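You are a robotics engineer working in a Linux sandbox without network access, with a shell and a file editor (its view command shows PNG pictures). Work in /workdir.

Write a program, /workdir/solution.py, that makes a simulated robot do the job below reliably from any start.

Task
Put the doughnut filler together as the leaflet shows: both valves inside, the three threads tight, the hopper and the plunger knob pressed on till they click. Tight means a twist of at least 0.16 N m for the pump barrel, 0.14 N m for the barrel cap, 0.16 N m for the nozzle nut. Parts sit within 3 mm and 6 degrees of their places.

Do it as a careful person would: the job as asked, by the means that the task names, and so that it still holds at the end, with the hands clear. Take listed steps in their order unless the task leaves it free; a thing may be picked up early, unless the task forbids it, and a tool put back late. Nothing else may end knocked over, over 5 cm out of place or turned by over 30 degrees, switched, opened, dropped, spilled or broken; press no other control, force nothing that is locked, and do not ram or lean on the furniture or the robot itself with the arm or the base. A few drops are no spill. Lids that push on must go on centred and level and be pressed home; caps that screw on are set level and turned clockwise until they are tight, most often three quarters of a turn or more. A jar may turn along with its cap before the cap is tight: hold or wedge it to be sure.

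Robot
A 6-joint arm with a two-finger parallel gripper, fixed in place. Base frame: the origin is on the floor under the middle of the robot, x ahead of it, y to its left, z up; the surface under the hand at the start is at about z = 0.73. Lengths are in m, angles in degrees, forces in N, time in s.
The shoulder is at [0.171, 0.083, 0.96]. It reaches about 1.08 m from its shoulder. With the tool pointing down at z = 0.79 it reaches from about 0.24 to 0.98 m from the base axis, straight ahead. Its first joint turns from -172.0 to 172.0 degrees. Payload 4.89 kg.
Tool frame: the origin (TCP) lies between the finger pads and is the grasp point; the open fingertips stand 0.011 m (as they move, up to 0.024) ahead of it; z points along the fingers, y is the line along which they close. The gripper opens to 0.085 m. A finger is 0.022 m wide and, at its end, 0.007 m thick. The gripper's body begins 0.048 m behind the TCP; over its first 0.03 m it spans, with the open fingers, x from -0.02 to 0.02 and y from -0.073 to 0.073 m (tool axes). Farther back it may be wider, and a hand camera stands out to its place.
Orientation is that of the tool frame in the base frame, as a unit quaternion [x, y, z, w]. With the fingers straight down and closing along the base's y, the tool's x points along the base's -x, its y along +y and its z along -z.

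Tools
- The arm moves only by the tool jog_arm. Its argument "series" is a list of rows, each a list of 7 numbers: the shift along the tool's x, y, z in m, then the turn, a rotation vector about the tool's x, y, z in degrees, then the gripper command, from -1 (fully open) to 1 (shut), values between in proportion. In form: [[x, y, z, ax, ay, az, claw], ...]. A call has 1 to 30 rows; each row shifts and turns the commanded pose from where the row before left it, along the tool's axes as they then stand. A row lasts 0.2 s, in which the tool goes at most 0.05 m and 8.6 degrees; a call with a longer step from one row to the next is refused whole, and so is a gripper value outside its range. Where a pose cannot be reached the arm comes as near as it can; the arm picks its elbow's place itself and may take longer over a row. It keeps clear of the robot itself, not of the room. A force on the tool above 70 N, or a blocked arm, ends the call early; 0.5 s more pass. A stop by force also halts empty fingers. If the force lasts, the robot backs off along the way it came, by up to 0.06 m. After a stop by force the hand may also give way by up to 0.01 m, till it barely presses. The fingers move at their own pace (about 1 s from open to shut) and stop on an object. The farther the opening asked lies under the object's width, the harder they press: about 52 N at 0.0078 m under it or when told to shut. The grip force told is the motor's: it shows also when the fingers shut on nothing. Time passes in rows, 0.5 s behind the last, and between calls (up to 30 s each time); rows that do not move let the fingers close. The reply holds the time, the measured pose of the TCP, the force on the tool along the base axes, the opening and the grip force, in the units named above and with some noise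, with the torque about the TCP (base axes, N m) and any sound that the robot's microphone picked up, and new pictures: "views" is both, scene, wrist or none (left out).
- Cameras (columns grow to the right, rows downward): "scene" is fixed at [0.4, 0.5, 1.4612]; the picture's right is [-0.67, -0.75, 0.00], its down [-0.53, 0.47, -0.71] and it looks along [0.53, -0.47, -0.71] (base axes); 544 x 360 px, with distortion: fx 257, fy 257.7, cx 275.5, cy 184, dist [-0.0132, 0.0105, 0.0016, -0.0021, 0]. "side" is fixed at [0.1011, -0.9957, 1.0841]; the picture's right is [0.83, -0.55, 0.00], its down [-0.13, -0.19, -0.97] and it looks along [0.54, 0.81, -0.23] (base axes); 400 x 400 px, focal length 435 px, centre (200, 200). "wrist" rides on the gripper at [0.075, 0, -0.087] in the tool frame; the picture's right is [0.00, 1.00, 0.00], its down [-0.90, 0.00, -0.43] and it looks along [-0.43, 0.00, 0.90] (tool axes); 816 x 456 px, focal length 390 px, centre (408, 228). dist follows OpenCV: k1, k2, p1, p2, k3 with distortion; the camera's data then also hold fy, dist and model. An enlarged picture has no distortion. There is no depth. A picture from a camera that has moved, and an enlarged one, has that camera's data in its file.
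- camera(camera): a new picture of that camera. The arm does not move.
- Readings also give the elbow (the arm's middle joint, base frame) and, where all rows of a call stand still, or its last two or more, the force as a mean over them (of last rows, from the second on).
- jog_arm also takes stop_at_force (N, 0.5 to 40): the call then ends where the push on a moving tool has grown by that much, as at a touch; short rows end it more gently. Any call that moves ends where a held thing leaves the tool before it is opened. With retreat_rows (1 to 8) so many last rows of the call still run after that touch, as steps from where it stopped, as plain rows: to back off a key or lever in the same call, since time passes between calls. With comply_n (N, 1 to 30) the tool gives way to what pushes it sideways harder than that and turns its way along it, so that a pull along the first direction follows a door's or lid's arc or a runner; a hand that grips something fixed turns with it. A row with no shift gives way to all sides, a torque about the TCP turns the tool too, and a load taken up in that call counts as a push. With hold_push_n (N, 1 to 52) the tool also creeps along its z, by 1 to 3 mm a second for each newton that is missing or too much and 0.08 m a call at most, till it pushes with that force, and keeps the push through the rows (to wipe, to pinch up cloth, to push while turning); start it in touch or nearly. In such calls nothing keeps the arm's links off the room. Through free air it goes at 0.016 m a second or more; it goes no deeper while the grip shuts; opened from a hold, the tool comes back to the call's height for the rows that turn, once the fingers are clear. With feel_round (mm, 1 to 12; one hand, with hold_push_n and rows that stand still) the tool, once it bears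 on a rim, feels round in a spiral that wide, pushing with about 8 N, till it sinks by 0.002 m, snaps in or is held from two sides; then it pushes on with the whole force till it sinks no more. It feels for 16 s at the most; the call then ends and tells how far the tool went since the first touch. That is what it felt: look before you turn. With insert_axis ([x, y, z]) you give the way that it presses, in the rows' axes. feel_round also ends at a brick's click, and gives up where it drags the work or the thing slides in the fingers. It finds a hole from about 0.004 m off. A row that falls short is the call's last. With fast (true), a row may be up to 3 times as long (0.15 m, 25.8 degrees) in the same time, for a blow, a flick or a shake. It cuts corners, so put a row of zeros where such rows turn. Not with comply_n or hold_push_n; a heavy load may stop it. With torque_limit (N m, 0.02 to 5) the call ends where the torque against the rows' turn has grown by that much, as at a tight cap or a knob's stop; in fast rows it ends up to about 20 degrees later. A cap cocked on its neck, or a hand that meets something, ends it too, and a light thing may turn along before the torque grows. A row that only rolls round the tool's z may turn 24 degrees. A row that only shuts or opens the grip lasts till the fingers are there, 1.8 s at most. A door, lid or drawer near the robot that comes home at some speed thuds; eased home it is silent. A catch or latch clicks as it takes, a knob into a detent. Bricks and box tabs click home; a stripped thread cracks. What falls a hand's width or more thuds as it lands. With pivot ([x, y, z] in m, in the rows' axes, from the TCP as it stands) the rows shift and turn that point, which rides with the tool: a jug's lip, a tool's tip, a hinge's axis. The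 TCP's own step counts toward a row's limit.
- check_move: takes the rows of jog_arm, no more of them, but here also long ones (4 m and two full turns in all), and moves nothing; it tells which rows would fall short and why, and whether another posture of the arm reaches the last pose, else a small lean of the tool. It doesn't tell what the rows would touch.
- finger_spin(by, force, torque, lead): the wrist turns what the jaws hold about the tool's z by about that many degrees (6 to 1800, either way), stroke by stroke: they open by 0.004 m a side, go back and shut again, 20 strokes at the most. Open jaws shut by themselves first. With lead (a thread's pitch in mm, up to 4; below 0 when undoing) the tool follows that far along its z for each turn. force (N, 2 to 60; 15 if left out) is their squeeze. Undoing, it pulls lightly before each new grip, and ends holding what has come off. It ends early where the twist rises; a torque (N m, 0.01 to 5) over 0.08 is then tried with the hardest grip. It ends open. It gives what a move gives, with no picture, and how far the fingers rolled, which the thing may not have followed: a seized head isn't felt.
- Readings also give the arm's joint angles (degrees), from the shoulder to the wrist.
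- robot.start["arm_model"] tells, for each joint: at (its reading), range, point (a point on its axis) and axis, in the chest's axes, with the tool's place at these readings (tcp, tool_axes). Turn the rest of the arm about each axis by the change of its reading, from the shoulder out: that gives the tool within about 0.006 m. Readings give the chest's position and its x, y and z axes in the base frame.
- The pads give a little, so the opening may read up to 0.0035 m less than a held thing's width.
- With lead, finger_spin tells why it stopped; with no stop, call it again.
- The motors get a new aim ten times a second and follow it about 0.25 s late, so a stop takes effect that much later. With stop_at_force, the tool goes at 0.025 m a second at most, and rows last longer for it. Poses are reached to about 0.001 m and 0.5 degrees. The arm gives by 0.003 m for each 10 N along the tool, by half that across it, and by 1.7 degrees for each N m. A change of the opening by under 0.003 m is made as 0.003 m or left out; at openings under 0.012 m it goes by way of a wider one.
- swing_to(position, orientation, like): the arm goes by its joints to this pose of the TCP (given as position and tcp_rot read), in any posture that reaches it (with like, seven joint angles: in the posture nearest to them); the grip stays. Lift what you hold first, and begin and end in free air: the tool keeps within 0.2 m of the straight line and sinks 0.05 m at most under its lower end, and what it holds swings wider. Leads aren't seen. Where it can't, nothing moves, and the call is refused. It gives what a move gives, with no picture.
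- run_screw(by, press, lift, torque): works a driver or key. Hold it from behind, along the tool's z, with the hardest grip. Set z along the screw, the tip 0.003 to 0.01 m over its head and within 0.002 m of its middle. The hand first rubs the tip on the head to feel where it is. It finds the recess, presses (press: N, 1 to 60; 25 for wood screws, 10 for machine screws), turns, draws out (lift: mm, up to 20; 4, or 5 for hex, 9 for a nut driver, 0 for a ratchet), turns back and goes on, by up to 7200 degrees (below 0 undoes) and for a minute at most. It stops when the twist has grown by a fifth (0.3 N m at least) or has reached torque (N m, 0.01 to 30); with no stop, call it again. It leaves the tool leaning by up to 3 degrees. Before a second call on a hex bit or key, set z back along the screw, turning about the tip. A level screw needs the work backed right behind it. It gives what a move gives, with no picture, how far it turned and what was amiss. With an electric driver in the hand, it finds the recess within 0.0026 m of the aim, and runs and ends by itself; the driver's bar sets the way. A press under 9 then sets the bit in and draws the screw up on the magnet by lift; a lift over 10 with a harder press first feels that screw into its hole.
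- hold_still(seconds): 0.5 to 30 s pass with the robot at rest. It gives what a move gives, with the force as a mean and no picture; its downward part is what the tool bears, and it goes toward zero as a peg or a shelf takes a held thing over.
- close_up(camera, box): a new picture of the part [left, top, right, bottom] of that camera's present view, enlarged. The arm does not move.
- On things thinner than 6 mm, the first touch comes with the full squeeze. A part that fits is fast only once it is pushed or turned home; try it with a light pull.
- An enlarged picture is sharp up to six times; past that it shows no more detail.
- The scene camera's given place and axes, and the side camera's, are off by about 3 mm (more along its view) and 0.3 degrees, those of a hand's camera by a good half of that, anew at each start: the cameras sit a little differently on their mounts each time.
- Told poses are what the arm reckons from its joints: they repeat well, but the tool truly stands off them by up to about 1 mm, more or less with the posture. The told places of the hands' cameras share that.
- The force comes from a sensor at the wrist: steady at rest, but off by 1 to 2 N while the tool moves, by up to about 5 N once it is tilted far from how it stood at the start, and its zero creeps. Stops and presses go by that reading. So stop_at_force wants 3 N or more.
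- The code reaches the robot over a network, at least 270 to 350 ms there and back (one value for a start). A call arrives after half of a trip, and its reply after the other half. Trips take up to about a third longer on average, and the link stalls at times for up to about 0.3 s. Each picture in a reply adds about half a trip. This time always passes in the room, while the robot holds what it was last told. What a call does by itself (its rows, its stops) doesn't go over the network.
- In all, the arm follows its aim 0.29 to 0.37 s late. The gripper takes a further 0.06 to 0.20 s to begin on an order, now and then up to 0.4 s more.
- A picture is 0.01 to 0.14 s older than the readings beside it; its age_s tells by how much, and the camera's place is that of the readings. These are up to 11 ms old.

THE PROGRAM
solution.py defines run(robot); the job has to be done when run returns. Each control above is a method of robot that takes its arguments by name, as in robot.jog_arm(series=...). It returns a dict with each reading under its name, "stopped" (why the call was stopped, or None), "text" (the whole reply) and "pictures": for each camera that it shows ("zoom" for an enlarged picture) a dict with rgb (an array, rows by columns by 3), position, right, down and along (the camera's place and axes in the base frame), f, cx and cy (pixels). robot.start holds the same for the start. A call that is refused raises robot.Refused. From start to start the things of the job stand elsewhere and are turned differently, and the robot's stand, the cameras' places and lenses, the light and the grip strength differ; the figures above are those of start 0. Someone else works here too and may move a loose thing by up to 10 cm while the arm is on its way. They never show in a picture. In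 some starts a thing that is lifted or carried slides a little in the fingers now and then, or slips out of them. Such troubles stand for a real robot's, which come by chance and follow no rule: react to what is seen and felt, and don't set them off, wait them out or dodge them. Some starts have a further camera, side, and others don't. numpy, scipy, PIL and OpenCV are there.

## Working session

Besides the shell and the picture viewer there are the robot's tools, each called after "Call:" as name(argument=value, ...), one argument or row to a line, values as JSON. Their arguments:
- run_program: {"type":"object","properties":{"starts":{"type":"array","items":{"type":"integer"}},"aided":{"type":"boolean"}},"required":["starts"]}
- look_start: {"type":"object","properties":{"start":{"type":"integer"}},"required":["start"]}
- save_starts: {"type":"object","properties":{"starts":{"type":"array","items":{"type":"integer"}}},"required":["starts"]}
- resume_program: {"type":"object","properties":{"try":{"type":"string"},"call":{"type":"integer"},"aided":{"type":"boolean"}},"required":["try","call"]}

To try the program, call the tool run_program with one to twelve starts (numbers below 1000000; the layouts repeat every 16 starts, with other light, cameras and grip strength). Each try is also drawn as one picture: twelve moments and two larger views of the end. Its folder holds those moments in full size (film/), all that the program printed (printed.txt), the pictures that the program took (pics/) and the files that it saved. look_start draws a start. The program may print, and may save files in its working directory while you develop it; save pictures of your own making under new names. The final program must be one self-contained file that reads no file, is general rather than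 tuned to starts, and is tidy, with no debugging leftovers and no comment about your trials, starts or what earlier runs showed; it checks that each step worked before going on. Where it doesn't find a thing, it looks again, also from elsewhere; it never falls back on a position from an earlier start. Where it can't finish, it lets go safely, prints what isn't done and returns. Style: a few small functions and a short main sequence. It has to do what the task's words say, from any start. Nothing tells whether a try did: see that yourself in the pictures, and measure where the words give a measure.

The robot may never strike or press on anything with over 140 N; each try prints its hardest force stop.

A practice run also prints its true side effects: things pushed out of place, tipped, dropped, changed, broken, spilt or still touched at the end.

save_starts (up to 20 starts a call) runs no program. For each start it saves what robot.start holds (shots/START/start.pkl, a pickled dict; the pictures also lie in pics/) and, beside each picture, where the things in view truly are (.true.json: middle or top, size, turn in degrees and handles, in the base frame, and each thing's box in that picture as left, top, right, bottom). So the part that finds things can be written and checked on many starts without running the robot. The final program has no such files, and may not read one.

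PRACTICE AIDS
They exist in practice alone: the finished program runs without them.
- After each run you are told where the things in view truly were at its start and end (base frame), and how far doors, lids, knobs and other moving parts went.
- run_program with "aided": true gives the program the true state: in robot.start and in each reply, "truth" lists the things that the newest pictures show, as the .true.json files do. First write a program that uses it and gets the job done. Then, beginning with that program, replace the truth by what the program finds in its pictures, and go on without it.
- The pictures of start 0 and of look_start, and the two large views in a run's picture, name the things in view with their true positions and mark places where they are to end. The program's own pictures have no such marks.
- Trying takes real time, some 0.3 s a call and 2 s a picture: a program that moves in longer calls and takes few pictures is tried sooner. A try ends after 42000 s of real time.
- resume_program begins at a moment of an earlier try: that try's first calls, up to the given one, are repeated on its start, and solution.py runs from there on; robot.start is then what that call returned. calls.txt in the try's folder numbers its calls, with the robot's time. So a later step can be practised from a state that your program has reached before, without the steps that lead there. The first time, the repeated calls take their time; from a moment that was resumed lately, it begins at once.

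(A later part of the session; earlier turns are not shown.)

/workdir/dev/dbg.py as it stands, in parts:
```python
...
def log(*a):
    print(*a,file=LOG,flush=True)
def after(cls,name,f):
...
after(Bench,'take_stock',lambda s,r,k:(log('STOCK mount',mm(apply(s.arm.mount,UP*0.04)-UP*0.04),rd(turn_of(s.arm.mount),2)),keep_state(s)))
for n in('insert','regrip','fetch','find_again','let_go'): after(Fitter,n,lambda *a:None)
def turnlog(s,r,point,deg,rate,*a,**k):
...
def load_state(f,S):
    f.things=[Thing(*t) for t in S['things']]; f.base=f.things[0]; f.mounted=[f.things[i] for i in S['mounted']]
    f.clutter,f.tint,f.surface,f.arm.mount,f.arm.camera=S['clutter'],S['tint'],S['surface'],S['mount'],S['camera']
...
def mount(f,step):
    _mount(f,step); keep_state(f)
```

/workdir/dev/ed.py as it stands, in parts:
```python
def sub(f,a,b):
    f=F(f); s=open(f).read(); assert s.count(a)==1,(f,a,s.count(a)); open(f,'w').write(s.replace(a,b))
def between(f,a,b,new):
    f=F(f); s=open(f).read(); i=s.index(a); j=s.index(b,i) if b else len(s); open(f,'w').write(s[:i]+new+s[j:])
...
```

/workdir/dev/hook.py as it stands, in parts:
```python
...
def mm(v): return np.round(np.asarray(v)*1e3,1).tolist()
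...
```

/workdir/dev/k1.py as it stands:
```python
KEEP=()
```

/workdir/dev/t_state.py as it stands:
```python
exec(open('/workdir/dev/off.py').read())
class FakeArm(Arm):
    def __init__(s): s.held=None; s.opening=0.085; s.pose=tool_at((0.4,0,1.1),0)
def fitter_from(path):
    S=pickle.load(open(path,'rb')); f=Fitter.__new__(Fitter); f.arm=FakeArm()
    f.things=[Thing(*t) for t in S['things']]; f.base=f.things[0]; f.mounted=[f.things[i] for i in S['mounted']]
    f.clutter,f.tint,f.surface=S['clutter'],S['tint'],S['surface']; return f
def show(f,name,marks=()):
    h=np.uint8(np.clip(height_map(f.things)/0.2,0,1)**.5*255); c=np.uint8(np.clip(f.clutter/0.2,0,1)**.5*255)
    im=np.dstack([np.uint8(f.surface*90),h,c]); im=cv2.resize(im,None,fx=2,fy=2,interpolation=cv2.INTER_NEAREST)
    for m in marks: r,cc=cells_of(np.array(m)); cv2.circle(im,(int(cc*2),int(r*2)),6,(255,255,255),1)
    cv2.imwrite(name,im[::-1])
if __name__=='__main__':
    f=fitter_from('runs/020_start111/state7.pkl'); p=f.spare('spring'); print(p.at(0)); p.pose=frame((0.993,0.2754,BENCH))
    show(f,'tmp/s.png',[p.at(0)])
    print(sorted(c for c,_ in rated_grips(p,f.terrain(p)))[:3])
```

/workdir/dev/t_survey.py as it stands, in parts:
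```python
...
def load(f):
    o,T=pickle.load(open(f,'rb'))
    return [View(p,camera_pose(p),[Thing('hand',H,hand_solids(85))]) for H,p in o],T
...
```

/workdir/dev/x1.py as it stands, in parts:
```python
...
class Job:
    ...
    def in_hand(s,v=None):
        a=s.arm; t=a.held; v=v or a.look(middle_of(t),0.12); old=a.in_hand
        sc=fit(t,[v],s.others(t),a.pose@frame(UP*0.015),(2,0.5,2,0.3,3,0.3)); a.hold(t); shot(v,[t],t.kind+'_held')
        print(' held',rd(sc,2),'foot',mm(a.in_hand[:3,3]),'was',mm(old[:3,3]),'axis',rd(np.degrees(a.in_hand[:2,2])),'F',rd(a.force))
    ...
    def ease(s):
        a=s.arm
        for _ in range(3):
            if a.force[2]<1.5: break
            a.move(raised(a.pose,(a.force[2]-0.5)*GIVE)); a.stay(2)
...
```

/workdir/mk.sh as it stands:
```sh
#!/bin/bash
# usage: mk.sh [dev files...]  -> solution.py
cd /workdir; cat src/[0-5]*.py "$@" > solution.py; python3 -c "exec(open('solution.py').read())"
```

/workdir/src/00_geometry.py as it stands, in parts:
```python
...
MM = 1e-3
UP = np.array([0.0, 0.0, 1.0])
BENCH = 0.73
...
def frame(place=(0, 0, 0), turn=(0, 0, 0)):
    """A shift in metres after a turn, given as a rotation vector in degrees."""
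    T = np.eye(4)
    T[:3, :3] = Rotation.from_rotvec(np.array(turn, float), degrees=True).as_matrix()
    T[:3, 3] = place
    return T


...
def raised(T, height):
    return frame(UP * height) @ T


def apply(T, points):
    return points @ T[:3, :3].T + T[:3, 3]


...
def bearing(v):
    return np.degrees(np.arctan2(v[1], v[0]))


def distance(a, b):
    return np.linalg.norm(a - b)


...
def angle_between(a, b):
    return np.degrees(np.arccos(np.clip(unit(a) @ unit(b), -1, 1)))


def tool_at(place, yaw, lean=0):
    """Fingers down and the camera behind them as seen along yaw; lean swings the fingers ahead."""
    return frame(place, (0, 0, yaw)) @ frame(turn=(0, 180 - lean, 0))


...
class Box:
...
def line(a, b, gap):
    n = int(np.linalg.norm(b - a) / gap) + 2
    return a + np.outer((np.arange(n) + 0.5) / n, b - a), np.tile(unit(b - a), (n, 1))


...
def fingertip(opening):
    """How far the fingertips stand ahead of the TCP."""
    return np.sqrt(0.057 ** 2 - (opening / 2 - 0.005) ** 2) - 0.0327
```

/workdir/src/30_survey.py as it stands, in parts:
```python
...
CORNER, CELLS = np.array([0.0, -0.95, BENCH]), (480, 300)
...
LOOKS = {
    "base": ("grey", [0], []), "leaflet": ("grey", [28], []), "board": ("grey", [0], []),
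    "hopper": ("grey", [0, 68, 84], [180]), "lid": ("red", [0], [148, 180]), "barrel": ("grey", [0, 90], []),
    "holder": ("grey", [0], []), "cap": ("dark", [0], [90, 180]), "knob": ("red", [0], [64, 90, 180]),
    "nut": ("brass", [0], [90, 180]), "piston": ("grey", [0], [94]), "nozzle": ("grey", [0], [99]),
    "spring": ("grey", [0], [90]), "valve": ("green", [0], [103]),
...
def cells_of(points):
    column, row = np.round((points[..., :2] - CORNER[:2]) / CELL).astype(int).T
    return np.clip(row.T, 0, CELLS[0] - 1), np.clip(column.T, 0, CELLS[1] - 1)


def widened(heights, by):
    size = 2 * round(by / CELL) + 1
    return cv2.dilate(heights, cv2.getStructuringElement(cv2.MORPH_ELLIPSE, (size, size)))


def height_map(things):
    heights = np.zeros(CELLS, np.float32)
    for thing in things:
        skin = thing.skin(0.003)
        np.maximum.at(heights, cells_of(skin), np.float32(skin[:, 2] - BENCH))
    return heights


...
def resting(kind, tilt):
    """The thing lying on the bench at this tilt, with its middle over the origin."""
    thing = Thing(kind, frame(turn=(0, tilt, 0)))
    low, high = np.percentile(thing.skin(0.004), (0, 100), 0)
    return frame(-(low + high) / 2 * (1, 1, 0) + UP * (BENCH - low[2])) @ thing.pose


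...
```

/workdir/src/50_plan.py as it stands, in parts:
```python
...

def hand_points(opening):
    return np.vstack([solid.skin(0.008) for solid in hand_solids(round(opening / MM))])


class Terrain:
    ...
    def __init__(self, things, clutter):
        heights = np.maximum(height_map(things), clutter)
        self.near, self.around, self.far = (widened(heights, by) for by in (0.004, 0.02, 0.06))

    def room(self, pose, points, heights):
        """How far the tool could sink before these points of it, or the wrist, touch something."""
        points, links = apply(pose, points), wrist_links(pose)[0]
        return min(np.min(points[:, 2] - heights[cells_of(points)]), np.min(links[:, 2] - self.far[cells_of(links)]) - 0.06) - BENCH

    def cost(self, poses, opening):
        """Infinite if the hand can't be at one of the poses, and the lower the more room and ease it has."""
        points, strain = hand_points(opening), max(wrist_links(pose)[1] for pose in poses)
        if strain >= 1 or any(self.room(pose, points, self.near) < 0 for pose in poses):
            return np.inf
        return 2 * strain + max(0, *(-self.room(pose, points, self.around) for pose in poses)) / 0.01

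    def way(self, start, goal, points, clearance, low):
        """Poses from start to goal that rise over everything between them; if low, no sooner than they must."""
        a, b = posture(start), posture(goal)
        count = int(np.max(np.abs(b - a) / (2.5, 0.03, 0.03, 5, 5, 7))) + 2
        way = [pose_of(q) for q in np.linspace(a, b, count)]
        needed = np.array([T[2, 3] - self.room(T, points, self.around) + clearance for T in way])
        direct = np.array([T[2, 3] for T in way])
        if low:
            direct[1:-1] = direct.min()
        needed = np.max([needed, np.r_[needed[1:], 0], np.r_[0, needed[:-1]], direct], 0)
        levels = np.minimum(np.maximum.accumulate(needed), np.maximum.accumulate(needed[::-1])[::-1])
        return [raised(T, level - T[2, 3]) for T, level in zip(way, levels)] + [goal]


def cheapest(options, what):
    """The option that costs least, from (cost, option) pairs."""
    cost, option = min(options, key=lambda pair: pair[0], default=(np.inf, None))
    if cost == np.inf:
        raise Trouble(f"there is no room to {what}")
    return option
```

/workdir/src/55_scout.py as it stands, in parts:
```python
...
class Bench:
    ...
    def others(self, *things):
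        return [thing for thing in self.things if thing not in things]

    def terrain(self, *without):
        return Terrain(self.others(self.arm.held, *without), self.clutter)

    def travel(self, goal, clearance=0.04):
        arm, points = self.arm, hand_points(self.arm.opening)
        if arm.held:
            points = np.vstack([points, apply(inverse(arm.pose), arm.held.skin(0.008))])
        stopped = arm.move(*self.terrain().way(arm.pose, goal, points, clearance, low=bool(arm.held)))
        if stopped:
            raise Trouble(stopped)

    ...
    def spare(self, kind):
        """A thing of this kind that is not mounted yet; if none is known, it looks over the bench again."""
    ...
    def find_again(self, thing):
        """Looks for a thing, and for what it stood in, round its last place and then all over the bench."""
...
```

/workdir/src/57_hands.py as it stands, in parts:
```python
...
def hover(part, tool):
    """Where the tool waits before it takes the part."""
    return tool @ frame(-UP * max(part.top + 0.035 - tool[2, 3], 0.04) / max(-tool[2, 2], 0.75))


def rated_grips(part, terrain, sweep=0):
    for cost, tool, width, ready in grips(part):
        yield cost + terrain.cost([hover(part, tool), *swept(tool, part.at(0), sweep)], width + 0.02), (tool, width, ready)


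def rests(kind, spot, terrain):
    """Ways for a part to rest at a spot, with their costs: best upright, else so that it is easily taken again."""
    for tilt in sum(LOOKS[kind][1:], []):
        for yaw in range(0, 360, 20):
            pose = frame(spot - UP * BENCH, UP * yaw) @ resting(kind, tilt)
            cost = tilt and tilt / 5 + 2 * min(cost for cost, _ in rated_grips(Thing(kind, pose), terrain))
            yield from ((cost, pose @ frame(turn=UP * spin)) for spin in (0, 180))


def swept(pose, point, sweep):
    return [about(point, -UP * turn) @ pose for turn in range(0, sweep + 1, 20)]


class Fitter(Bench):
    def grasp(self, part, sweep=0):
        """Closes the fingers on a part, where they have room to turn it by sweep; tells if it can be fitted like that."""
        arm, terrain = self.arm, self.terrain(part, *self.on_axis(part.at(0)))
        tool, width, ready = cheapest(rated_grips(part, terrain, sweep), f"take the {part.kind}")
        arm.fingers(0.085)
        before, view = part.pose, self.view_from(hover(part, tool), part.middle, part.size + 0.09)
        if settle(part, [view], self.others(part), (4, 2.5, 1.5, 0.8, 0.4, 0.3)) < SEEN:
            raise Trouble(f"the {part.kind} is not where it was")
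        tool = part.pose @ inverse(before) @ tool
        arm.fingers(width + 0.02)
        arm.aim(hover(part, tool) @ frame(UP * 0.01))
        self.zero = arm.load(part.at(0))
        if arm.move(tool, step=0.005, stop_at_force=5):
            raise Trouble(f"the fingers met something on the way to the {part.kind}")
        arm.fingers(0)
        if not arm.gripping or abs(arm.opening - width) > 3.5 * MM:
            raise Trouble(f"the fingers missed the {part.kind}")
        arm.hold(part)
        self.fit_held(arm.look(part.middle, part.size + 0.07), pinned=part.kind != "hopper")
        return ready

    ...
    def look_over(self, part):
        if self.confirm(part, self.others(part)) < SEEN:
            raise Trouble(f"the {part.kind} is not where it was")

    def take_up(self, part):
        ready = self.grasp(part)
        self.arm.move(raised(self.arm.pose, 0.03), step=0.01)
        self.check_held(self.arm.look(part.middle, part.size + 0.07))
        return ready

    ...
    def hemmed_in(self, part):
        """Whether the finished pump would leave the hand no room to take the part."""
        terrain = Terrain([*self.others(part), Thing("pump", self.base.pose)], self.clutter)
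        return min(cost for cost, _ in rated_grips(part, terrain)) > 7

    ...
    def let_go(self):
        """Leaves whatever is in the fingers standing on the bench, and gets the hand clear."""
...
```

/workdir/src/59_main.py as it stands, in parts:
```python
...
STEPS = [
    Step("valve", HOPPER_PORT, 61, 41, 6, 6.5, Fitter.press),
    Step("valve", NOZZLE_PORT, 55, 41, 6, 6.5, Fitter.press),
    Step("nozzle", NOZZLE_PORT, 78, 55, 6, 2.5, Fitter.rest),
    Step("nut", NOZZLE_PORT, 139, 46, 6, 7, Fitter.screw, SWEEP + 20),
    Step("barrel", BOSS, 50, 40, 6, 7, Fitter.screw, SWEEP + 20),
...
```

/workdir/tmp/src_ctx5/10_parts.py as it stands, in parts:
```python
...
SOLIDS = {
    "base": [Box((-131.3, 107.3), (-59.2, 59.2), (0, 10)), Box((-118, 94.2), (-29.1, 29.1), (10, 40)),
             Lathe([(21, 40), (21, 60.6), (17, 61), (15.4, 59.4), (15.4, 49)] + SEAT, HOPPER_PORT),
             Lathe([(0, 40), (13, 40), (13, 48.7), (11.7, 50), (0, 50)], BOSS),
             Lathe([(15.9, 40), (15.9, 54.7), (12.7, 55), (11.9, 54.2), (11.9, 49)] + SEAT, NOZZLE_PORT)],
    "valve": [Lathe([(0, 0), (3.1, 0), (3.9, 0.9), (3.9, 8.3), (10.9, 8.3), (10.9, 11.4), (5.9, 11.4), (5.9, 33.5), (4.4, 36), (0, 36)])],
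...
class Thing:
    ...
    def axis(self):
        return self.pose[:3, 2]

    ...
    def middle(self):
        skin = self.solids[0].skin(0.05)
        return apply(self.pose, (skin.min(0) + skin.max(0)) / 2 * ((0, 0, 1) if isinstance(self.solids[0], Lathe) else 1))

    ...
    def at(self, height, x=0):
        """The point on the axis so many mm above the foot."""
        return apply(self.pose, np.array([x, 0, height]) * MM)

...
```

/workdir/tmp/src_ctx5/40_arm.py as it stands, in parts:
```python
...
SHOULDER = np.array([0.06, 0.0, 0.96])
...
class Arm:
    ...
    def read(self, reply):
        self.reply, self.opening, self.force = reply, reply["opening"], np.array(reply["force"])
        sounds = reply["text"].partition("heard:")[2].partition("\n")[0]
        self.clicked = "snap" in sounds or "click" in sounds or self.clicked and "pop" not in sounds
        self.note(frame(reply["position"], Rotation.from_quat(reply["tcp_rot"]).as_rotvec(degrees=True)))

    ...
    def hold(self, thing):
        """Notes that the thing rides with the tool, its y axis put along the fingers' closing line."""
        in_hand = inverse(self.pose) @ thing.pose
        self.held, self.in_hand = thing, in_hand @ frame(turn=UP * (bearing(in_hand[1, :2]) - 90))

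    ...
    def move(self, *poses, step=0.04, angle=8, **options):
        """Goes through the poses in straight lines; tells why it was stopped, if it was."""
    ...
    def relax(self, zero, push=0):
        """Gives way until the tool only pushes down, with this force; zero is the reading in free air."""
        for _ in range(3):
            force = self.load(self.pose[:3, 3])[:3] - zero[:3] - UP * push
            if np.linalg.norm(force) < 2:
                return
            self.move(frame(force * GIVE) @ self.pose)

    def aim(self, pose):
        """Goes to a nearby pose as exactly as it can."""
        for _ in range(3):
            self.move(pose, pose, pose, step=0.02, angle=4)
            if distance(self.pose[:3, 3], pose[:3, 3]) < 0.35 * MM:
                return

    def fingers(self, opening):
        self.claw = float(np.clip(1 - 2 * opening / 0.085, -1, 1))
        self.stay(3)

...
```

```bash
cd /workdir && python3 - <<'E'
import cv2,numpy as np,glob
ims=[]
for s,n in ((120,75),(122,29),(124,94),(130,13)):
    f=glob.glob(f'runs/025_start{s}/o{n:03d}_*')[0]
    im=cv2.imread(f); ims.append(cv2.resize(im,(612,342)))
cv2.imwrite('tmp/a.png',np.vstack([np.hstack(ims[:2]),np.hstack(ims[2:])]))
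E
cat > dev/t_room.py <<'E'
__name__='x'
exec(open('/workdir/dev/t_state.py').read())
CASES=[(120,5,'piston',(0.581,-0.3693),-97,94),(122,1,'valve',(0.7575,-0.3143),160,103),(124,5,'piston',(0.6905,-0.41),-3,94),(130,0,'valve',(0.4765,-0.0057),78,103)]
ims=[]
for s,n,kind,xy,yaw,tilt in CASES:
    f=fitter_from(f'runs/025_start{s}/state{n}.pkl'); p=f.spare(kind)
    for y in (yaw,yaw+180):
        p.pose=frame((*xy,0),UP*y)@resting(kind,tilt)
        T=f.terrain(p)
        print(s,kind,y,sorted(round(c,1) for c,_ in rated_grips(p,T))[:4])
    print('  near',[(t.kind,round(distance(t.middle[:2],p.middle[:2]),3)) for t in f.others(p) if distance(t.middle[:2],p.middle[:2])<0.2])
    show(f,'tmp/s.png',[p.at(0)]); im=cv2.imread('tmp/s.png'); r,c=cells_of(p.middle); r=im.shape[0]-2*r; c*=2
    ims.append(cv2.resize(im[r-120:r+120,c-120:c+120],None,fx=2,fy=2,interpolation=0))
cv2.imwrite('tmp/b.png',np.vstack([np.hstack(ims[:2]),np.hstack(ims[2:])]))
E
python3 dev/t_room.py
```

```text
120 piston -97 [np.float64(7.3), np.float64(8.0), np.float64(8.1), np.float64(8.2)]
120 piston 83 [np.float64(7.2), np.float64(7.8), np.float64(8.0), np.float64(8.5)]
  near [('base', np.float64(0.127)), ('barrel', np.float64(0.126)), ('cap', np.float64(0.162)), ('nut', np.float64(0.138)), ('nozzle', np.float64(0.138)), ('spring', np.float64(0.026)), ('valve', np.float64(0.16)), ('valve', np.float64(0.137))]
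122 valve 160 [np.float64(inf), np.float64(inf), np.float64(inf), np.float64(inf)]
122 valve 340 [np.float64(inf), np.float64(inf), np.float64(inf), np.float64(inf)]
  near [('leaflet', np.float64(0.114)), ('barrel', np.float64(0.108)), ('holder', np.float64(0.08)), ('nut', np.float64(0.18)), ('piston', np.float64(0.082))]
124 piston -3 [np.float64(inf), np.float64(inf), np.float64(inf), np.float64(inf)]
124 piston 177 [np.float64(inf), np.float64(inf), np.float64(inf), np.float64(inf)]
  near [('holder', np.float64(0.032)), ('cap', np.float64(0.172)), ('spring', np.float64(0.092))]
130 valve 78 [np.float64(inf), np.float64(inf), np.float64(inf), np.float64(inf)]
130 valve 258 [np.float64(inf), np.float64(inf), np.float64(inf), np.float64(inf)]
  near [('board', np.float64(0.123)), ('hopper', np.float64(0.172)), ('lid', np.float64(0.149)), ('valve', np.float64(0.085))]
```

View /workdir/tmp/a.png

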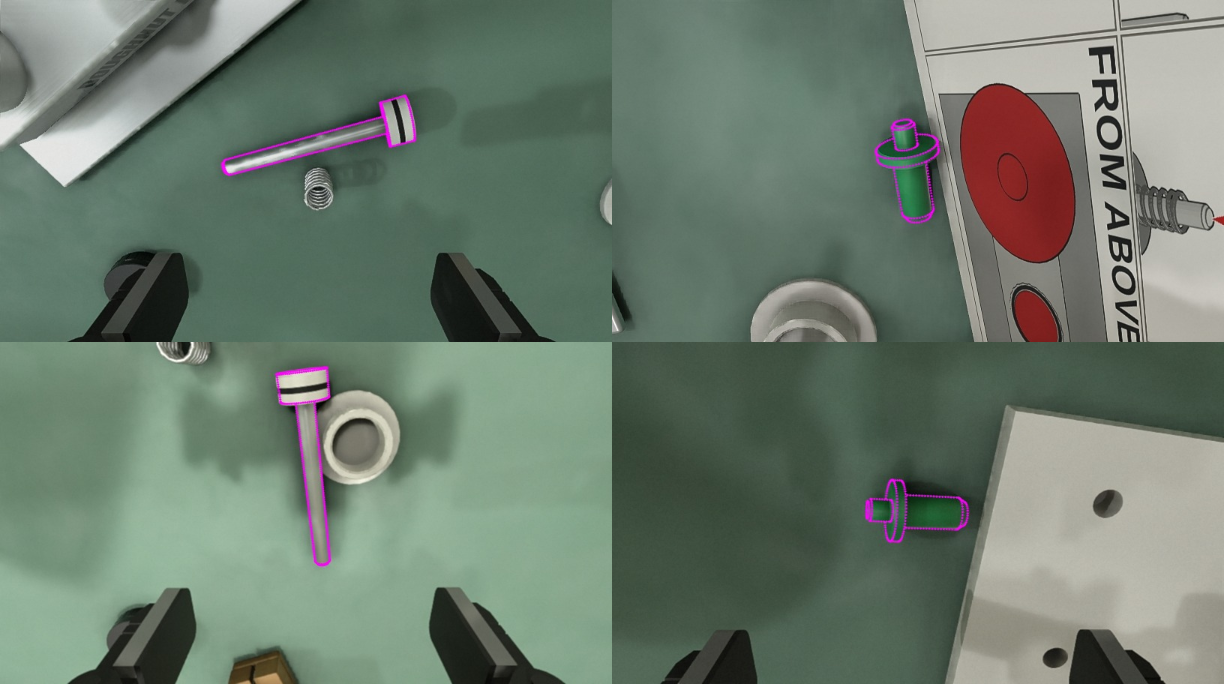

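View /workdir/tmp/b.png

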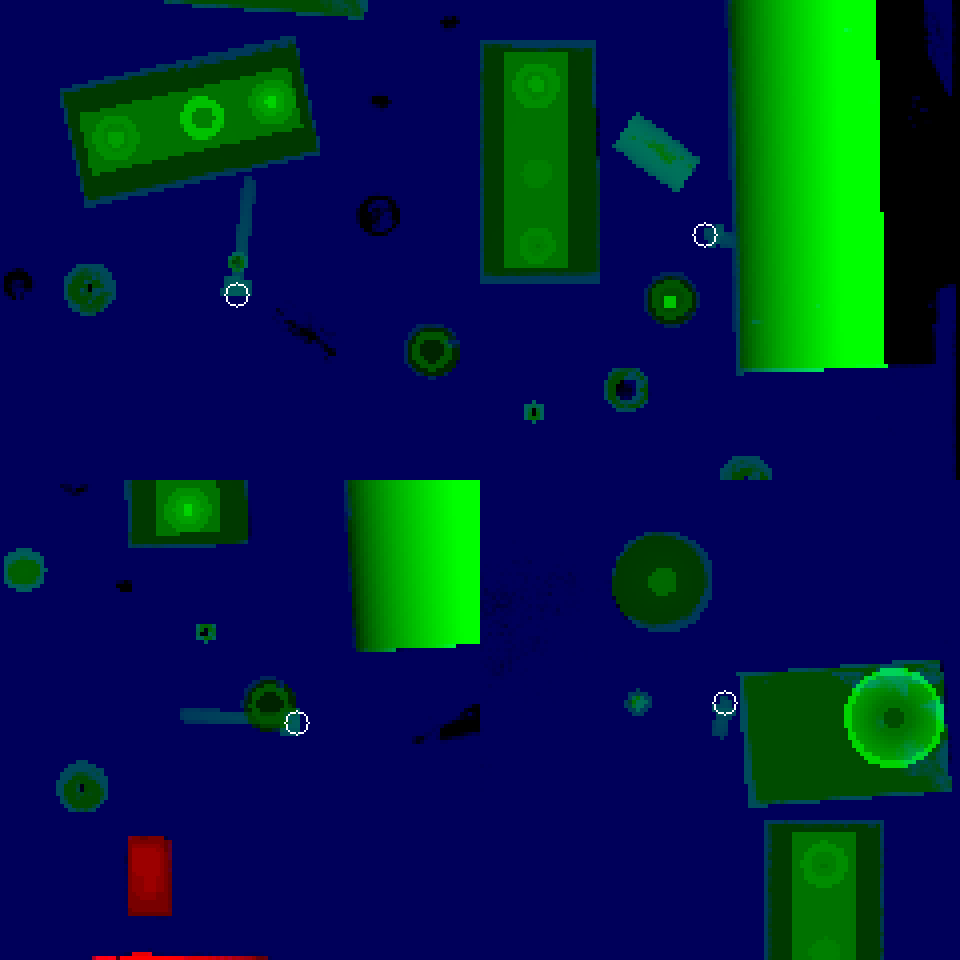

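```bash
cd /workdir && cp -r src tmp/src_ctx7 && cat dev/ed.py && cat dev/t_moved.py && python3 - <<'E'
exec(open('/workdir/dev/ed.py').read())
between('57','# The fingers\' middle line','def hover(','''# The fingers' middle line crosses the part's axis at height, or passes it at side, and ends inset beyond (mm).
# With a twist of 90 degrees they close along the axis.
Grip = namedtuple("Grip", "height width leans side inset twist", defaults=((0, 10, 20), 0, 7, 0))
GRIPS = {"valve": Grip(30, 12), "nozzle": Grip(54, 7.6), "nut": Grip(13, 41.8, (-30,)), "barrel": Grip(64, 38),
         "piston": Grip(104, 9.8), "cap": Grip(11, 48), "spring": Grip(22, 17.2), "knob": Grip(24, 39.4),
         "hopper": Grip(127, 5, (20, 35, 45), 44.5, 12), "lid": Grip(28, 25.2)}
LYING_GRIPS = {**GRIPS, "nozzle": Grip(15, 24.4), "barrel": Grip(52, 38, inset=10), "piston": Grip(55, 9.8),
               "spring": Grip(17, 17.2), "hopper": Grip(20, 42, inset=10)}
SWEEP, PITCH, TWIST = 120, 2 * MM, 0.25


def odd_grips(kind):
    """Grips all along a lying part and across its ends."""
    skin = SOLIDS[kind][0].skin(0.002) / MM
    length, girth = skin[:, 2].max(), lambda height, reach: 2 * skin[np.abs(skin[:, 2] - height) < reach, 0].max()
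    along = [Grip(h, girth(h, 13)) for h in np.arange(-3, length + 5, 6) if girth(h, 13) < girth(h, 7) + 2]
    across = [Grip(length / 2, length, side=side, twist=90) for side in (0, 7) if kind != "spring"]
    return [grip for grip in along + across if grip.width < 78]


def grips(part, cramped):
    """Ways to take a part: a cost, the tool's pose, the width between the pads, and whether it can be fitted like that."""
    ways = [(GRIPS[part.kind], lean, True) for lean in GRIPS[part.kind].leans if part.upright or part.kind == "hopper"]
    if part.upright:
        ways += [(GRIPS[part.kind], lean, False) for lean in (40, 55, *[0, -20, 20] * cramped) if part.kind != "hopper"]
    else:
        leans = (40, 50, -55) * (part.kind != "hopper") + (75, -75, 90, -90, 110, -110, 130)
        ways += [(LYING_GRIPS[part.kind], lean, False) for lean in leans]
        ways += [(grip, lean, False) for grip in odd_grips(part.kind) * cramped for lean in (90, -90)]
    floor = max(BENCH, part.skin(0.004)[:, 2].min())
    for grip, lean, ready in ways:
        tip = fingertip(grip.width * MM)
        corners = Box((-11, 11), (-grip.width / 2 - 17, grip.width / 2 + 17), (tip / MM, tip / MM)).corners
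        spins, rolls = (range(0, 360, 10), [0]) if abs(part.axis[2]) > 0.97 else ([bearing(-lean * part.pose[2, :2])], (0, -15, 15))
        for spin, roll, side, twist in product(spins, rolls, {grip.side, -grip.side}, {grip.twist, -grip.twist}):
            tool = part.pose @ tool_at(UP * grip.height * MM, spin + roll, lean) @ frame((0, side * MM, grip.inset * MM - tip), UP * twist)
            cost = min(abs(lean), 60) / 25 + (2 + angle_between(tool[:3, 2], -UP) / 20) * (abs(lean) > 60)
            lift = max(0, floor + 3 * MM - apply(tool, corners)[:, 2].min())
            if not roll or lift < grip.inset * MM / 2:
                yield cost + 2 * bool(roll or part.upright and not ready), raised(tool, lift), grip.width * MM, ready


''')
between('57','def rated_grips(','def rests(','''def rated_grips(part, terrain, sweep=0, cramped=False):
    """Costs and grips, with the fingers' opening beforehand; where it is cramped, they barely open."""
    for (cost, tool, width, ready), play in product(grips(part, cramped), (0.02, 0.007)[:1 + cramped]):
        poses = [hover(part, tool), *swept(tool, part.at(0), sweep)]
        yield cost + terrain.cost(poses, width + play) + 2 * (play < 0.02), (tool, width, width + play, ready)


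''')
E
sed -n 1,70p src/57_hands.py | head -5
```

```text
def sub(f,a,b):
    f=F(f); s=open(f).read(); assert s.count(a)==1,(f,a,s.count(a)); open(f,'w').write(s.replace(a,b))
def between(f,a,b,new):
    f=F(f); s=open(f).read(); i=s.index(a); j=s.index(b,i) if b else len(s); open(f,'w').write(s[:i]+new+s[j:])
def F(f):
    import glob
    return glob.glob(f'/workdir/src/{f}*.py')[0] if isinstance(f,str) and f.isdigit() else f
import sys
N=int(sys.argv[1]); 
exec(open('/workdir/dev/t_state.py').read().split("if __name__")[0])
rng=np.random.default_rng(1); seen=set(); tot=bad=0
for d in sorted(glob.glob('runs/0[12][0-9]_start*/state0.pkl'),reverse=True):
    s=int(d.split('start')[1].split('/')[0])%16
    if s in seen: continue
    seen.add(s); f=fitter_from(d); out=[]
    for step in STEPS:
        part=next((t for t in f.others(*f.mounted) if t.kind==step.kind),None)
        if part is None: continue
        terrain=f.terrain(part); p0=part.pose; hm=np.maximum(height_map(f.others(part)),f.clutter); n=0
        if part.at(0)[2]<BENCH+0.002 or not part.upright:
          for _ in range(N*4):
            a=rng.uniform(0,360); part.pose=frame(apply(frame(turn=UP*a),np.array([rng.uniform(.03,.1),0,0])))@about(part.middle*0+p0[:3,3],UP*rng.uniform(-30,30))@p0
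            foot=widened(height_map([part]),0.016)>0
            if hm[foot].max()>0 or f.surface[foot].mean()<0.7: continue
            c=min(c for c,_ in rated_grips(part,terrain)); tot+=1; n+=1
            if c==np.inf: bad+=1; out.append(f'{part.kind}{mm(part.middle[:2])}')
            if n>=N: break
        part.pose=frame(f.base.at(step.seat,step.x)); f.mounted.append(part)
    print(s,d,out,flush=True)
print(bad,tot)


# ---------------------------------------------------------------- taking, carrying and fitting parts

# The fingers' middle line crosses the part's axis at height, or passes it at side, and ends inset beyond (mm).
```

```bash
cd /workdir && python3 - <<'E'
exec(open('/workdir/dev/ed.py').read())
sub('50','''        heights = np.maximum(height_map(things), clutter)
        self.near, self.around, self.far = (widened(heights, by) for by in (0.004, 0.02, 0.06))''','''        self.heights = np.maximum(height_map(things), clutter)
        self.near, self.around, self.far = (widened(self.heights, by) for by in (0.004, 0.02, 0.06))''')
between('50','        if strain >= 1 or any(','    def way(','''        overlap = lambda heights: max(0, *(-self.room(pose, points, heights) for pose in poses))
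        if strain >= 1 or overlap(self.heights):
            return np.inf
        return 2 * strain + overlap(self.around) / 0.01 + GRAZING * bool(overlap(self.near))

''')
sub('50','''def hand_points(opening):''','''GRAZING = 30


def hand_points(opening):''')
sub('57','''        tool, width, ready = cheapest(rated_grips(part, terrain, sweep), f"take the {part.kind}")
''','''        tool, width, opening, ready = cheapest(rated_grips(part, terrain, sweep, ease(part, terrain, sweep) > GRAZING), f"take the {part.kind}")
''')
sub('57','''        arm.fingers(width + 0.02)
''','''        arm.fingers(opening)
''')
sub('57','''def rests(''','''def hardship(part, terrain, sweep=0):
    return min(cost for cost, _ in rated_grips(part, terrain, sweep))


def rests(''')
sub('57','ease(part, terrain, sweep) >','hardship(part, terrain, sweep) >')
sub('57','2 * min(cost for cost, _ in rated_grips(Thing(kind, pose), terrain))','2 * hardship(Thing(kind, pose), terrain)')
sub('57','return min(cost for cost, _ in rated_grips(part, terrain)) > 7','return hardship(part, terrain) > 7')
sub('40','''        self.held, self.in_hand = thing, in_hand @ frame(turn=UP * (bearing(in_hand[1, :2]) - 90))''','''        across = in_hand[1 if abs(in_hand[1, 2]) < 0.7 else 0, :2]
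        self.held, self.in_hand = thing, in_hand @ frame(turn=UP * (bearing(across) - 90))''')
sub('40','''its y axis put along the fingers' closing line."""''','''its y axis put across the fingers."""''')
E
cat > dev/t_drop.py <<'E'
# offline: parts dropped and rolled till they touch something; share without a grip
import sys,time
N=int(sys.argv[1]); __name__='x'
exec(open('/workdir/dev/t_state.py').read())
rng=np.random.default_rng(int(sys.argv[2]) if len(sys.argv)>2 else 1); seen=set(); stats={}; BAD=[]
for d in sorted(glob.glob('runs/0[12][0-9]_start*/state0.pkl'),reverse=True):
    s=int(d.split('start')[1].split('/')[0])%16
    if s in seen: continue
    seen.add(s); f=fitter_from(d); out=[]
    for step in STEPS:
        part=next((t for t in f.others(*f.mounted) if t.kind==step.kind),None)
        if part is None: continue
        terrain=f.terrain(part); p0=part.middle; goal=f.base.at(0,step.x); n=0
        for _ in range(N*6):
            tilt=rng.choice(sum(LOOKS[part.kind][1:],[])); yaw=rng.uniform(0,360)
            start=(p0+(goal-p0)*rng.uniform(.1,.9))*(1,1,0)+np.r_[rng.normal(0,.02,2),0]
            rest=frame(turn=UP*yaw)@resting(part.kind,tilt); skin=Thing(part.kind,rest).skin(0.003)
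            rolls=tilt%180 and part.kind not in('lid','hopper','knob')
            way=apply(frame(turn=UP*(yaw+90*rng.choice([-1,1])+rng.normal(0,25))),np.array([1.,0,0]))
            free=lambda at:(terrain.heights[cells_of(skin+at)]<=skin[:,2]-BENCH+0.001).all()
            if not free(start): continue
            at=start
            for k in range(int(rng.uniform(0,.2 if rolls else .04)/.001)):
                if not free(at+way*.001): break
                at=at+way*.001
            part.pose=frame(at)@rest
            if widened(f.surface,0.03)[cells_of(at)]<0.5: continue
            t=time.time(); c0=hardship(part,terrain); c=c0 if c0<GRAZING else min(c for c,_ in rated_grips(part,terrain,0,True))
            st=stats.setdefault((part.kind,int(tilt)),[0,0,0,0,0]); st[0]+=1; st[1]+=c0>GRAZING; st[2]+=c>GRAZING; st[3]+=c==np.inf; st[4]=max(st[4],round(time.time()-t,1)); n+=1
            if c==np.inf: BAD.append((d,len(f.mounted),part.kind,part.pose))
            if n>=N: break
        part.pose=frame(f.base.at(step.seat,step.x)); f.mounted.append(part)
for k in sorted(stats): print(k,[float(x) for x in stats[k]])
print(np.sum(list(stats.values()),0)); pickle.dump(BAD,open('tmp/bad.pkl','wb'))
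E
./mk.sh && time python3 dev/t_drop.py 5
```

```text
('barrel', 0) [44.0, 0.0, 0.0, 0.0, 0.3]
('barrel', 90) [36.0, 5.0, 0.0, 0.0, 0.4]
('cap', 0) [25.0, 0.0, 0.0, 0.0, 0.3]
('cap', 90) [34.0, 2.0, 0.0, 0.0, 0.2]
('cap', 180) [21.0, 3.0, 1.0, 1.0, 1.1]
('hopper', 0) [18.0, 0.0, 0.0, 0.0, 0.4]
('hopper', 68) [10.0, 0.0, 0.0, 0.0, 0.1]
('hopper', 84) [7.0, 0.0, 0.0, 0.0, 0.1]
('hopper', 180) [5.0, 0.0, 0.0, 0.0, 0.3]
('knob', 0) [22.0, 0.0, 0.0, 0.0, 0.3]
('knob', 64) [20.0, 0.0, 0.0, 0.0, 0.0]
('knob', 90) [23.0, 2.0, 0.0, 0.0, 0.2]
('knob', 180) [15.0, 1.0, 1.0, 0.0, 1.3]
('lid', 0) [11.0, 0.0, 0.0, 0.0, 0.3]
('lid', 148) [28.0, 6.0, 5.0, 4.0, 0.1]
('lid', 180) [31.0, 5.0, 4.0, 4.0, 1.2]
('nozzle', 0) [54.0, 0.0, 0.0, 0.0, 0.3]
('nozzle', 99) [20.0, 10.0, 0.0, 0.0, 0.1]
('nut', 0) [26.0, 1.0, 0.0, 0.0, 0.4]
('nut', 90) [30.0, 5.0, 2.0, 2.0, 0.2]
('nut', 180) [23.0, 4.0, 3.0, 1.0, 1.2]
('piston', 0) [54.0, 0.0, 0.0, 0.0, 0.3]
('piston', 94) [23.0, 13.0, 0.0, 0.0, 0.1]
('spring', 0) [38.0, 0.0, 0.0, 0.0, 0.3]
('spring', 90) [41.0, 13.0, 11.0, 8.0, 0.1]
('valve', 0) [78.0, 1.0, 1.0, 1.0, 0.5]
('valve', 103) [75.0, 36.0, 18.0, 11.0, 0.1]
[812.  107.   46.   32.   10.2]
real	2m18.685s
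user	2m16.695s
sys	0m0.193s
```

```bash
cd /workdir && cat > dev/t_bad.py <<'E'
__name__='x'
exec(open('/workdir/dev/t_state.py').read())
ims=[]
for d,n,kind,pose in pickle.load(open('tmp/bad.pkl','rb')):
    if kind=='lid': continue
    f=fitter_from(d)
    for step in STEPS[:n]:
        part=next((t for t in f.others(*f.mounted) if t.kind==step.kind),None)
        if part is None: continue
        part.pose=frame(f.base.at(step.seat,step.x)); f.mounted.append(part)
    p=next(t for t in f.others(*f.mounted) if t.kind==kind); p.pose=pose
    h=np.uint8(np.clip(height_map(f.others(p))/0.2,0,1)**.5*255); c=np.uint8(np.clip(f.clutter/0.2,0,1)**.5*255)
    im=cv2.resize(np.dstack([h*0,h,c]),None,fx=4,fy=4,interpolation=0)
    for q in p.skin(0.001): im[int((q[1]-CORNER[1])/.001+2),int((q[0]-CORNER[0])/.001+2)]=255
    r,cc=cells_of(p.middle); im=cv2.copyMakeBorder(im,100,100,100,100,0)[r*4:r*4+200,cc*4:cc*4+200][::-1].copy()
    cv2.putText(im,f'{kind} r{distance(p.middle[:2],SHOULDER[:2]):.2f}',(2,12),0,.45,(255,255,0)); ims.append(im)
while len(ims)%6: ims.append(ims[0]*0)
cv2.imwrite('tmp/b.png',np.vstack([np.hstack(ims[i:i+6]) for i in range(0,len(ims),6)]))
E
python3 dev/t_bad.py
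```

```text
(no output)
```

View /workdir/tmp/b.png

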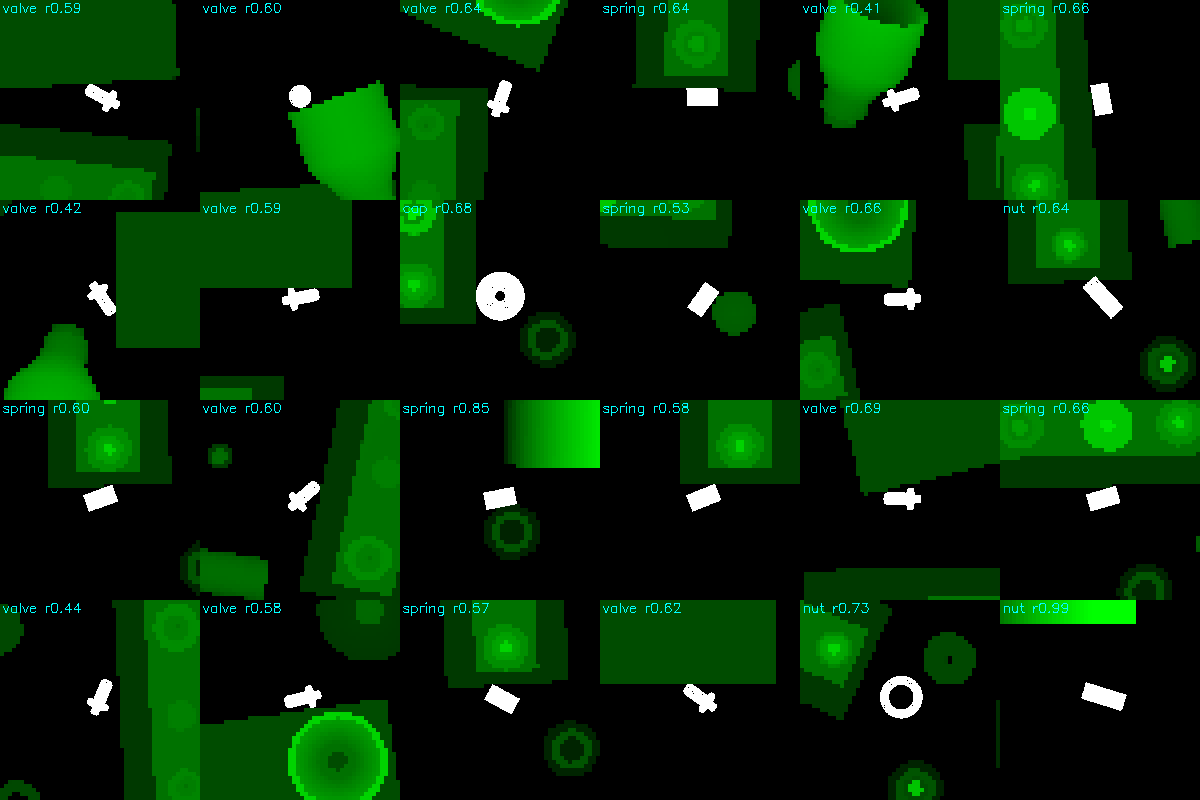

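```bash
cd /workdir && cat dev/resume.py; for s in 120 122 124 130; do echo == $s; grep -n "CHECK" runs/025_start$s/log.txt | grep False | head -3 | tail -2;  done; sed -n 1,3p runs/025_start130/calls.txt | cut -c1-200; awk '$2>295 && $2<345' runs/025_start130/calls.txt | cut -c1-120 | head -30
```

```text
def run(robot):
    S=pickle.load(open(STATE,'rb'))
    if 'pictures' not in robot.start or 'wrist' not in robot.start['pictures']:
        robot.start['pictures']=robot.camera(camera='wrist')['pictures']
    fitter=Fitter(robot); load_state(fitter,S)
    try:
        if not fitter.mounted: make_room(fitter, fitter.spare("hopper"))
        for step in STEPS[len(fitter.mounted):UNTIL]:
            mount(fitter, step)
    except (Trouble, robot.Refused) as trouble:
        fitter.let_go()
        print(f"Stopped: {trouble}. Not done:", ", ".join(step.kind for step in STEPS[len(fitter.mounted):]))
== 120
83:CHECK nut False 16.8 tilt 9.2 t506 z122.3 F[-0.4, 0.9, 1.0] w85.3/0
157:CHECK barrel False 7.8 tilt 0.5 t1115 z165.0 F[-1.1, -0.4, 1.2] w85.3/0
== 122
74:CHECK valve False 34.7 tilt 0.4 t509 z127.2 F[-0.5, 1.0, -0.5] w85.3/0
82:CHECK valve False -27.8 tilt 103.5 t590 z127.1 F[-0.5, 0.2, -0.1] w85.3/0
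== 124
39:CHECK valve False -6.2 tilt 91.2 t323 z126.7 F[0.0, 0.2, 0.2] w85.1/0
91:CHECK nozzle False 42.3 tilt 0.2 t637 z189.5 F[-0.5, -0.4, -0.3] w85.1/0
== 130
53:CHECK valve False -27.0 tilt 103.0 t400 z126.9 F[-0.8, -0.8, 0.1] w84.8/0
61:CHECK valve False -26.9 tilt 104.0 t498 z126.5 F[-0.7, -0.5, 0.4] w84.8/0
1 3.3 s jog_arm
2 4.5 s jog_arm
3 4.8 s camera
137 297.3 s jog_arm
138 298.5 s jog_arm
139 298.8 s close_up
140 304.4 s jog_arm
141 305.6 s jog_arm
142 306.0 s close_up
143 308.1 s jog_arm
144 315.0 s jog_arm
145 316.2 s jog_arm
146 316.6 s camera
147 320.6 s jog_arm
148 321.8 s jog_arm
149 322.2 s camera
150 326.4 s jog_arm
151 327.6 s jog_arm
152 328.0 s camera
153 332.2 s jog_arm
154 333.4 s jog_arm
155 333.8 s camera
156 342.8 s jog_arm
```

```bash
cd /workdir && python3 - <<'E'
exec(open('/workdir/dev/ed.py').read())
sub('57','''def rests(''','''def drags(part, terrain):
    """Ways to drag a part into the open: a cost, the pose in which the shut fingertips touch its top, and their shift."""
    skin = part.skin(0.002)
    top = skin[skin[:, 2] > skin[:, 2].max() - 0.5 * MM].mean(0)
    room = cv2.distanceTransform(np.uint8(BENCH + terrain.heights < skin[:, 2].min() + 4 * MM), cv2.DIST_L2, 3)
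    for heading, turn in product(range(0, 360, 15), (0, 90, 180, 270)):
        touch, shift = tool_at(top + UP * fingertip(0), heading + turn), frame(turn=UP * heading)[:3, 0] * 0.018
        gain = np.percentile(room[cells_of(skin + shift)], 10)
        yield terrain.cost([touch, frame(shift) @ touch], 0) / 4 + bool(turn % 180) - gain, (touch, shift)


def rests(''')
sub('57','''    def take_up(self, part):
        ready = self.grasp(part)
''','''    def drag_out(self, part):
        """Sets the shut fingertips lightly on a part that lies too close to something, and draws it away a little."""
        arm = self.arm
        touch, shift = cheapest(drags(part, self.terrain(part)), f"reach the {part.kind}")
        arm.fingers(0)
        self.travel(raised(touch, 0.03))
        arm.aim(raised(touch, 0.004))
        self.zero = arm.load(part.middle)
        if arm.move(raised(touch, -0.005), step=0.001, stop_at_force=3):
            arm.relax(self.zero, 4)
        arm.move(frame(shift) @ arm.pose, step=0.002)
        arm.move(raised(arm.pose, 0.03), step=0.01)
        part.pose = frame(0.7 * shift) @ part.pose

    def take_up(self, part):
        for _ in range(3):
            if hardship(part, self.terrain(part)) > GRAZING:
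                self.drag_out(part)
                self.look_over(part)
        ready = self.grasp(part)
''')
sub('dev/dbg.py',"for n in('insert',","after(Fitter,'drag_out',lambda s,r,p:log(' dragged',p.kind,mm(p.middle),st(s.arm)))\nfor n in('insert',")
E
cat > dev/r1.py <<'E'


# resume after a drop: the part's place is taken from the log, then it is looked over
CASES={(0.529,-0.253):(120,5,(0.581,-0.369)),(0.571,-0.237):(122,1,(0.757,-0.314)),(0.634,-0.118):(124,5,(0.69,-0.41)),(0.579,-0.228):(130,0,(0.476,-0.006))}
def run(robot):
    s,n,xy=CASE
    S=pickle.load(open(f'/workdir/runs/025_start{s}/state{n}.pkl','rb'))
    if 'pictures' not in robot.start or 'wrist' not in robot.start['pictures']:
        robot.start['pictures']=robot.camera(camera='wrist')['pictures']
    fitter=Fitter(robot); load_state(fitter,S)
    step=STEPS[n]; part=fitter.spare(step.kind); part.pose=frame((*xy,BENCH))
    try:
        fitter.find_again(part)
        mount(fitter, step)
    except (Trouble, robot.Refused) as trouble:
        fitter.let_go()
        print(f"Stopped: {trouble}.")
E
echo "CASE=(130,0,(0.476,-0.006))" > dev/r2.py; ./mk.sh dev/hook.py dev/dbg.py dev/k1.py dev/r1.py dev/r2.py
for p in "120 1522" "122 509" "124 2002"; do set -- $p; awk -v t=$2 '$2>t-3 && $2<t+3' runs/025_start$1/calls.txt | tr '\n' ';'; echo; done
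```

```text
811 1520.8 s jog_arm;812 1521.9 s jog_arm;813 1522.3 s close_up;
255 507.8 s jog_arm;256 508.9 s jog_arm;257 509.3 s close_up;258 511.3 s jog_arm;
1070 2001.1 s jog_arm;1071 2002.3 s jog_arm;1072 2002.6 s close_up;
```

Call:
resume_program(
  try="025_start130",
  call=141,
)

```text
start 130: the program ran to its end; ended at 1712 s after 556 calls; force stops 0; side effects: none; picture: runs/026_start130/film.png
truly, at the start (base frame, m): filler base middle [0.579, -0.228, 0.76], turned -90.0 degrees; valve middle [0.392, 0.01, 0.748], turned 29.0 degrees; valve middle [0.349, -0.273, 0.748], turned -141.0 degrees; piston middle [0.603, -0.472, 0.791], turned -114.0 degrees; return spring middle [0.536, -0.427, 0.745], turned -17.0 degrees; filling nozzle middle [0.624, -0.549, 0.772], turned 135.0 degrees; hopper lid middle [0.417, 0.131, 0.747], turned -74.0 degrees; pump barrel middle [0.712, -0.604, 0.749], turned 18.0 degrees; barrel cap middle [0.452, -0.468, 0.738], turned 174.0 degrees; plunger knob middle [0.68, -0.344, 0.744], turned -8.0 degrees; nozzle nut middle [0.408, -0.337, 0.738], turned 144.0 degrees; hopper middle [0.648, -0.006, 0.802], turned -86.0 degrees
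truly, at the end (base frame, m): filler base middle [0.579, -0.228, 0.76], turned -90.0 degrees; valve middle [0.481, 0.028, 0.739], turned -147.0 degrees; valve middle [0.58, -0.153, 0.789], turned -111.0 degrees; piston middle [0.603, -0.472, 0.791], turned -114.0 degrees; return spring middle [0.536, -0.427, 0.745], turned -17.0 degrees; filling nozzle middle [0.624, -0.549, 0.772], turned 135.0 degrees; hopper lid middle [0.417, 0.131, 0.747], turned -74.0 degrees; pump barrel middle [0.712, -0.604, 0.749], turned 18.0 degrees; barrel cap middle [0.452, -0.468, 0.738], turned 174.0 degrees; plunger knob middle [0.68, -0.344, 0.744], turned -8.0 degrees; nozzle nut middle [0.408, -0.337, 0.738], turned 144.0 degrees; hopper middle [0.648, -0.006, 0.802], turned -86.0 degrees; draining board middle [0.604, -0.021, 0.739], turned -86.0 degrees
valve: the valve is not where it was
valve: the valve is not where it was
valve: the valve is not where it was
valve: the valve is not where it was
valve: the valve is not where it was
valve: the valve is not where it was
valve: the valve is not where it was
valve: the valve is not where it was
Stopped: the valve could not be fitted.
```

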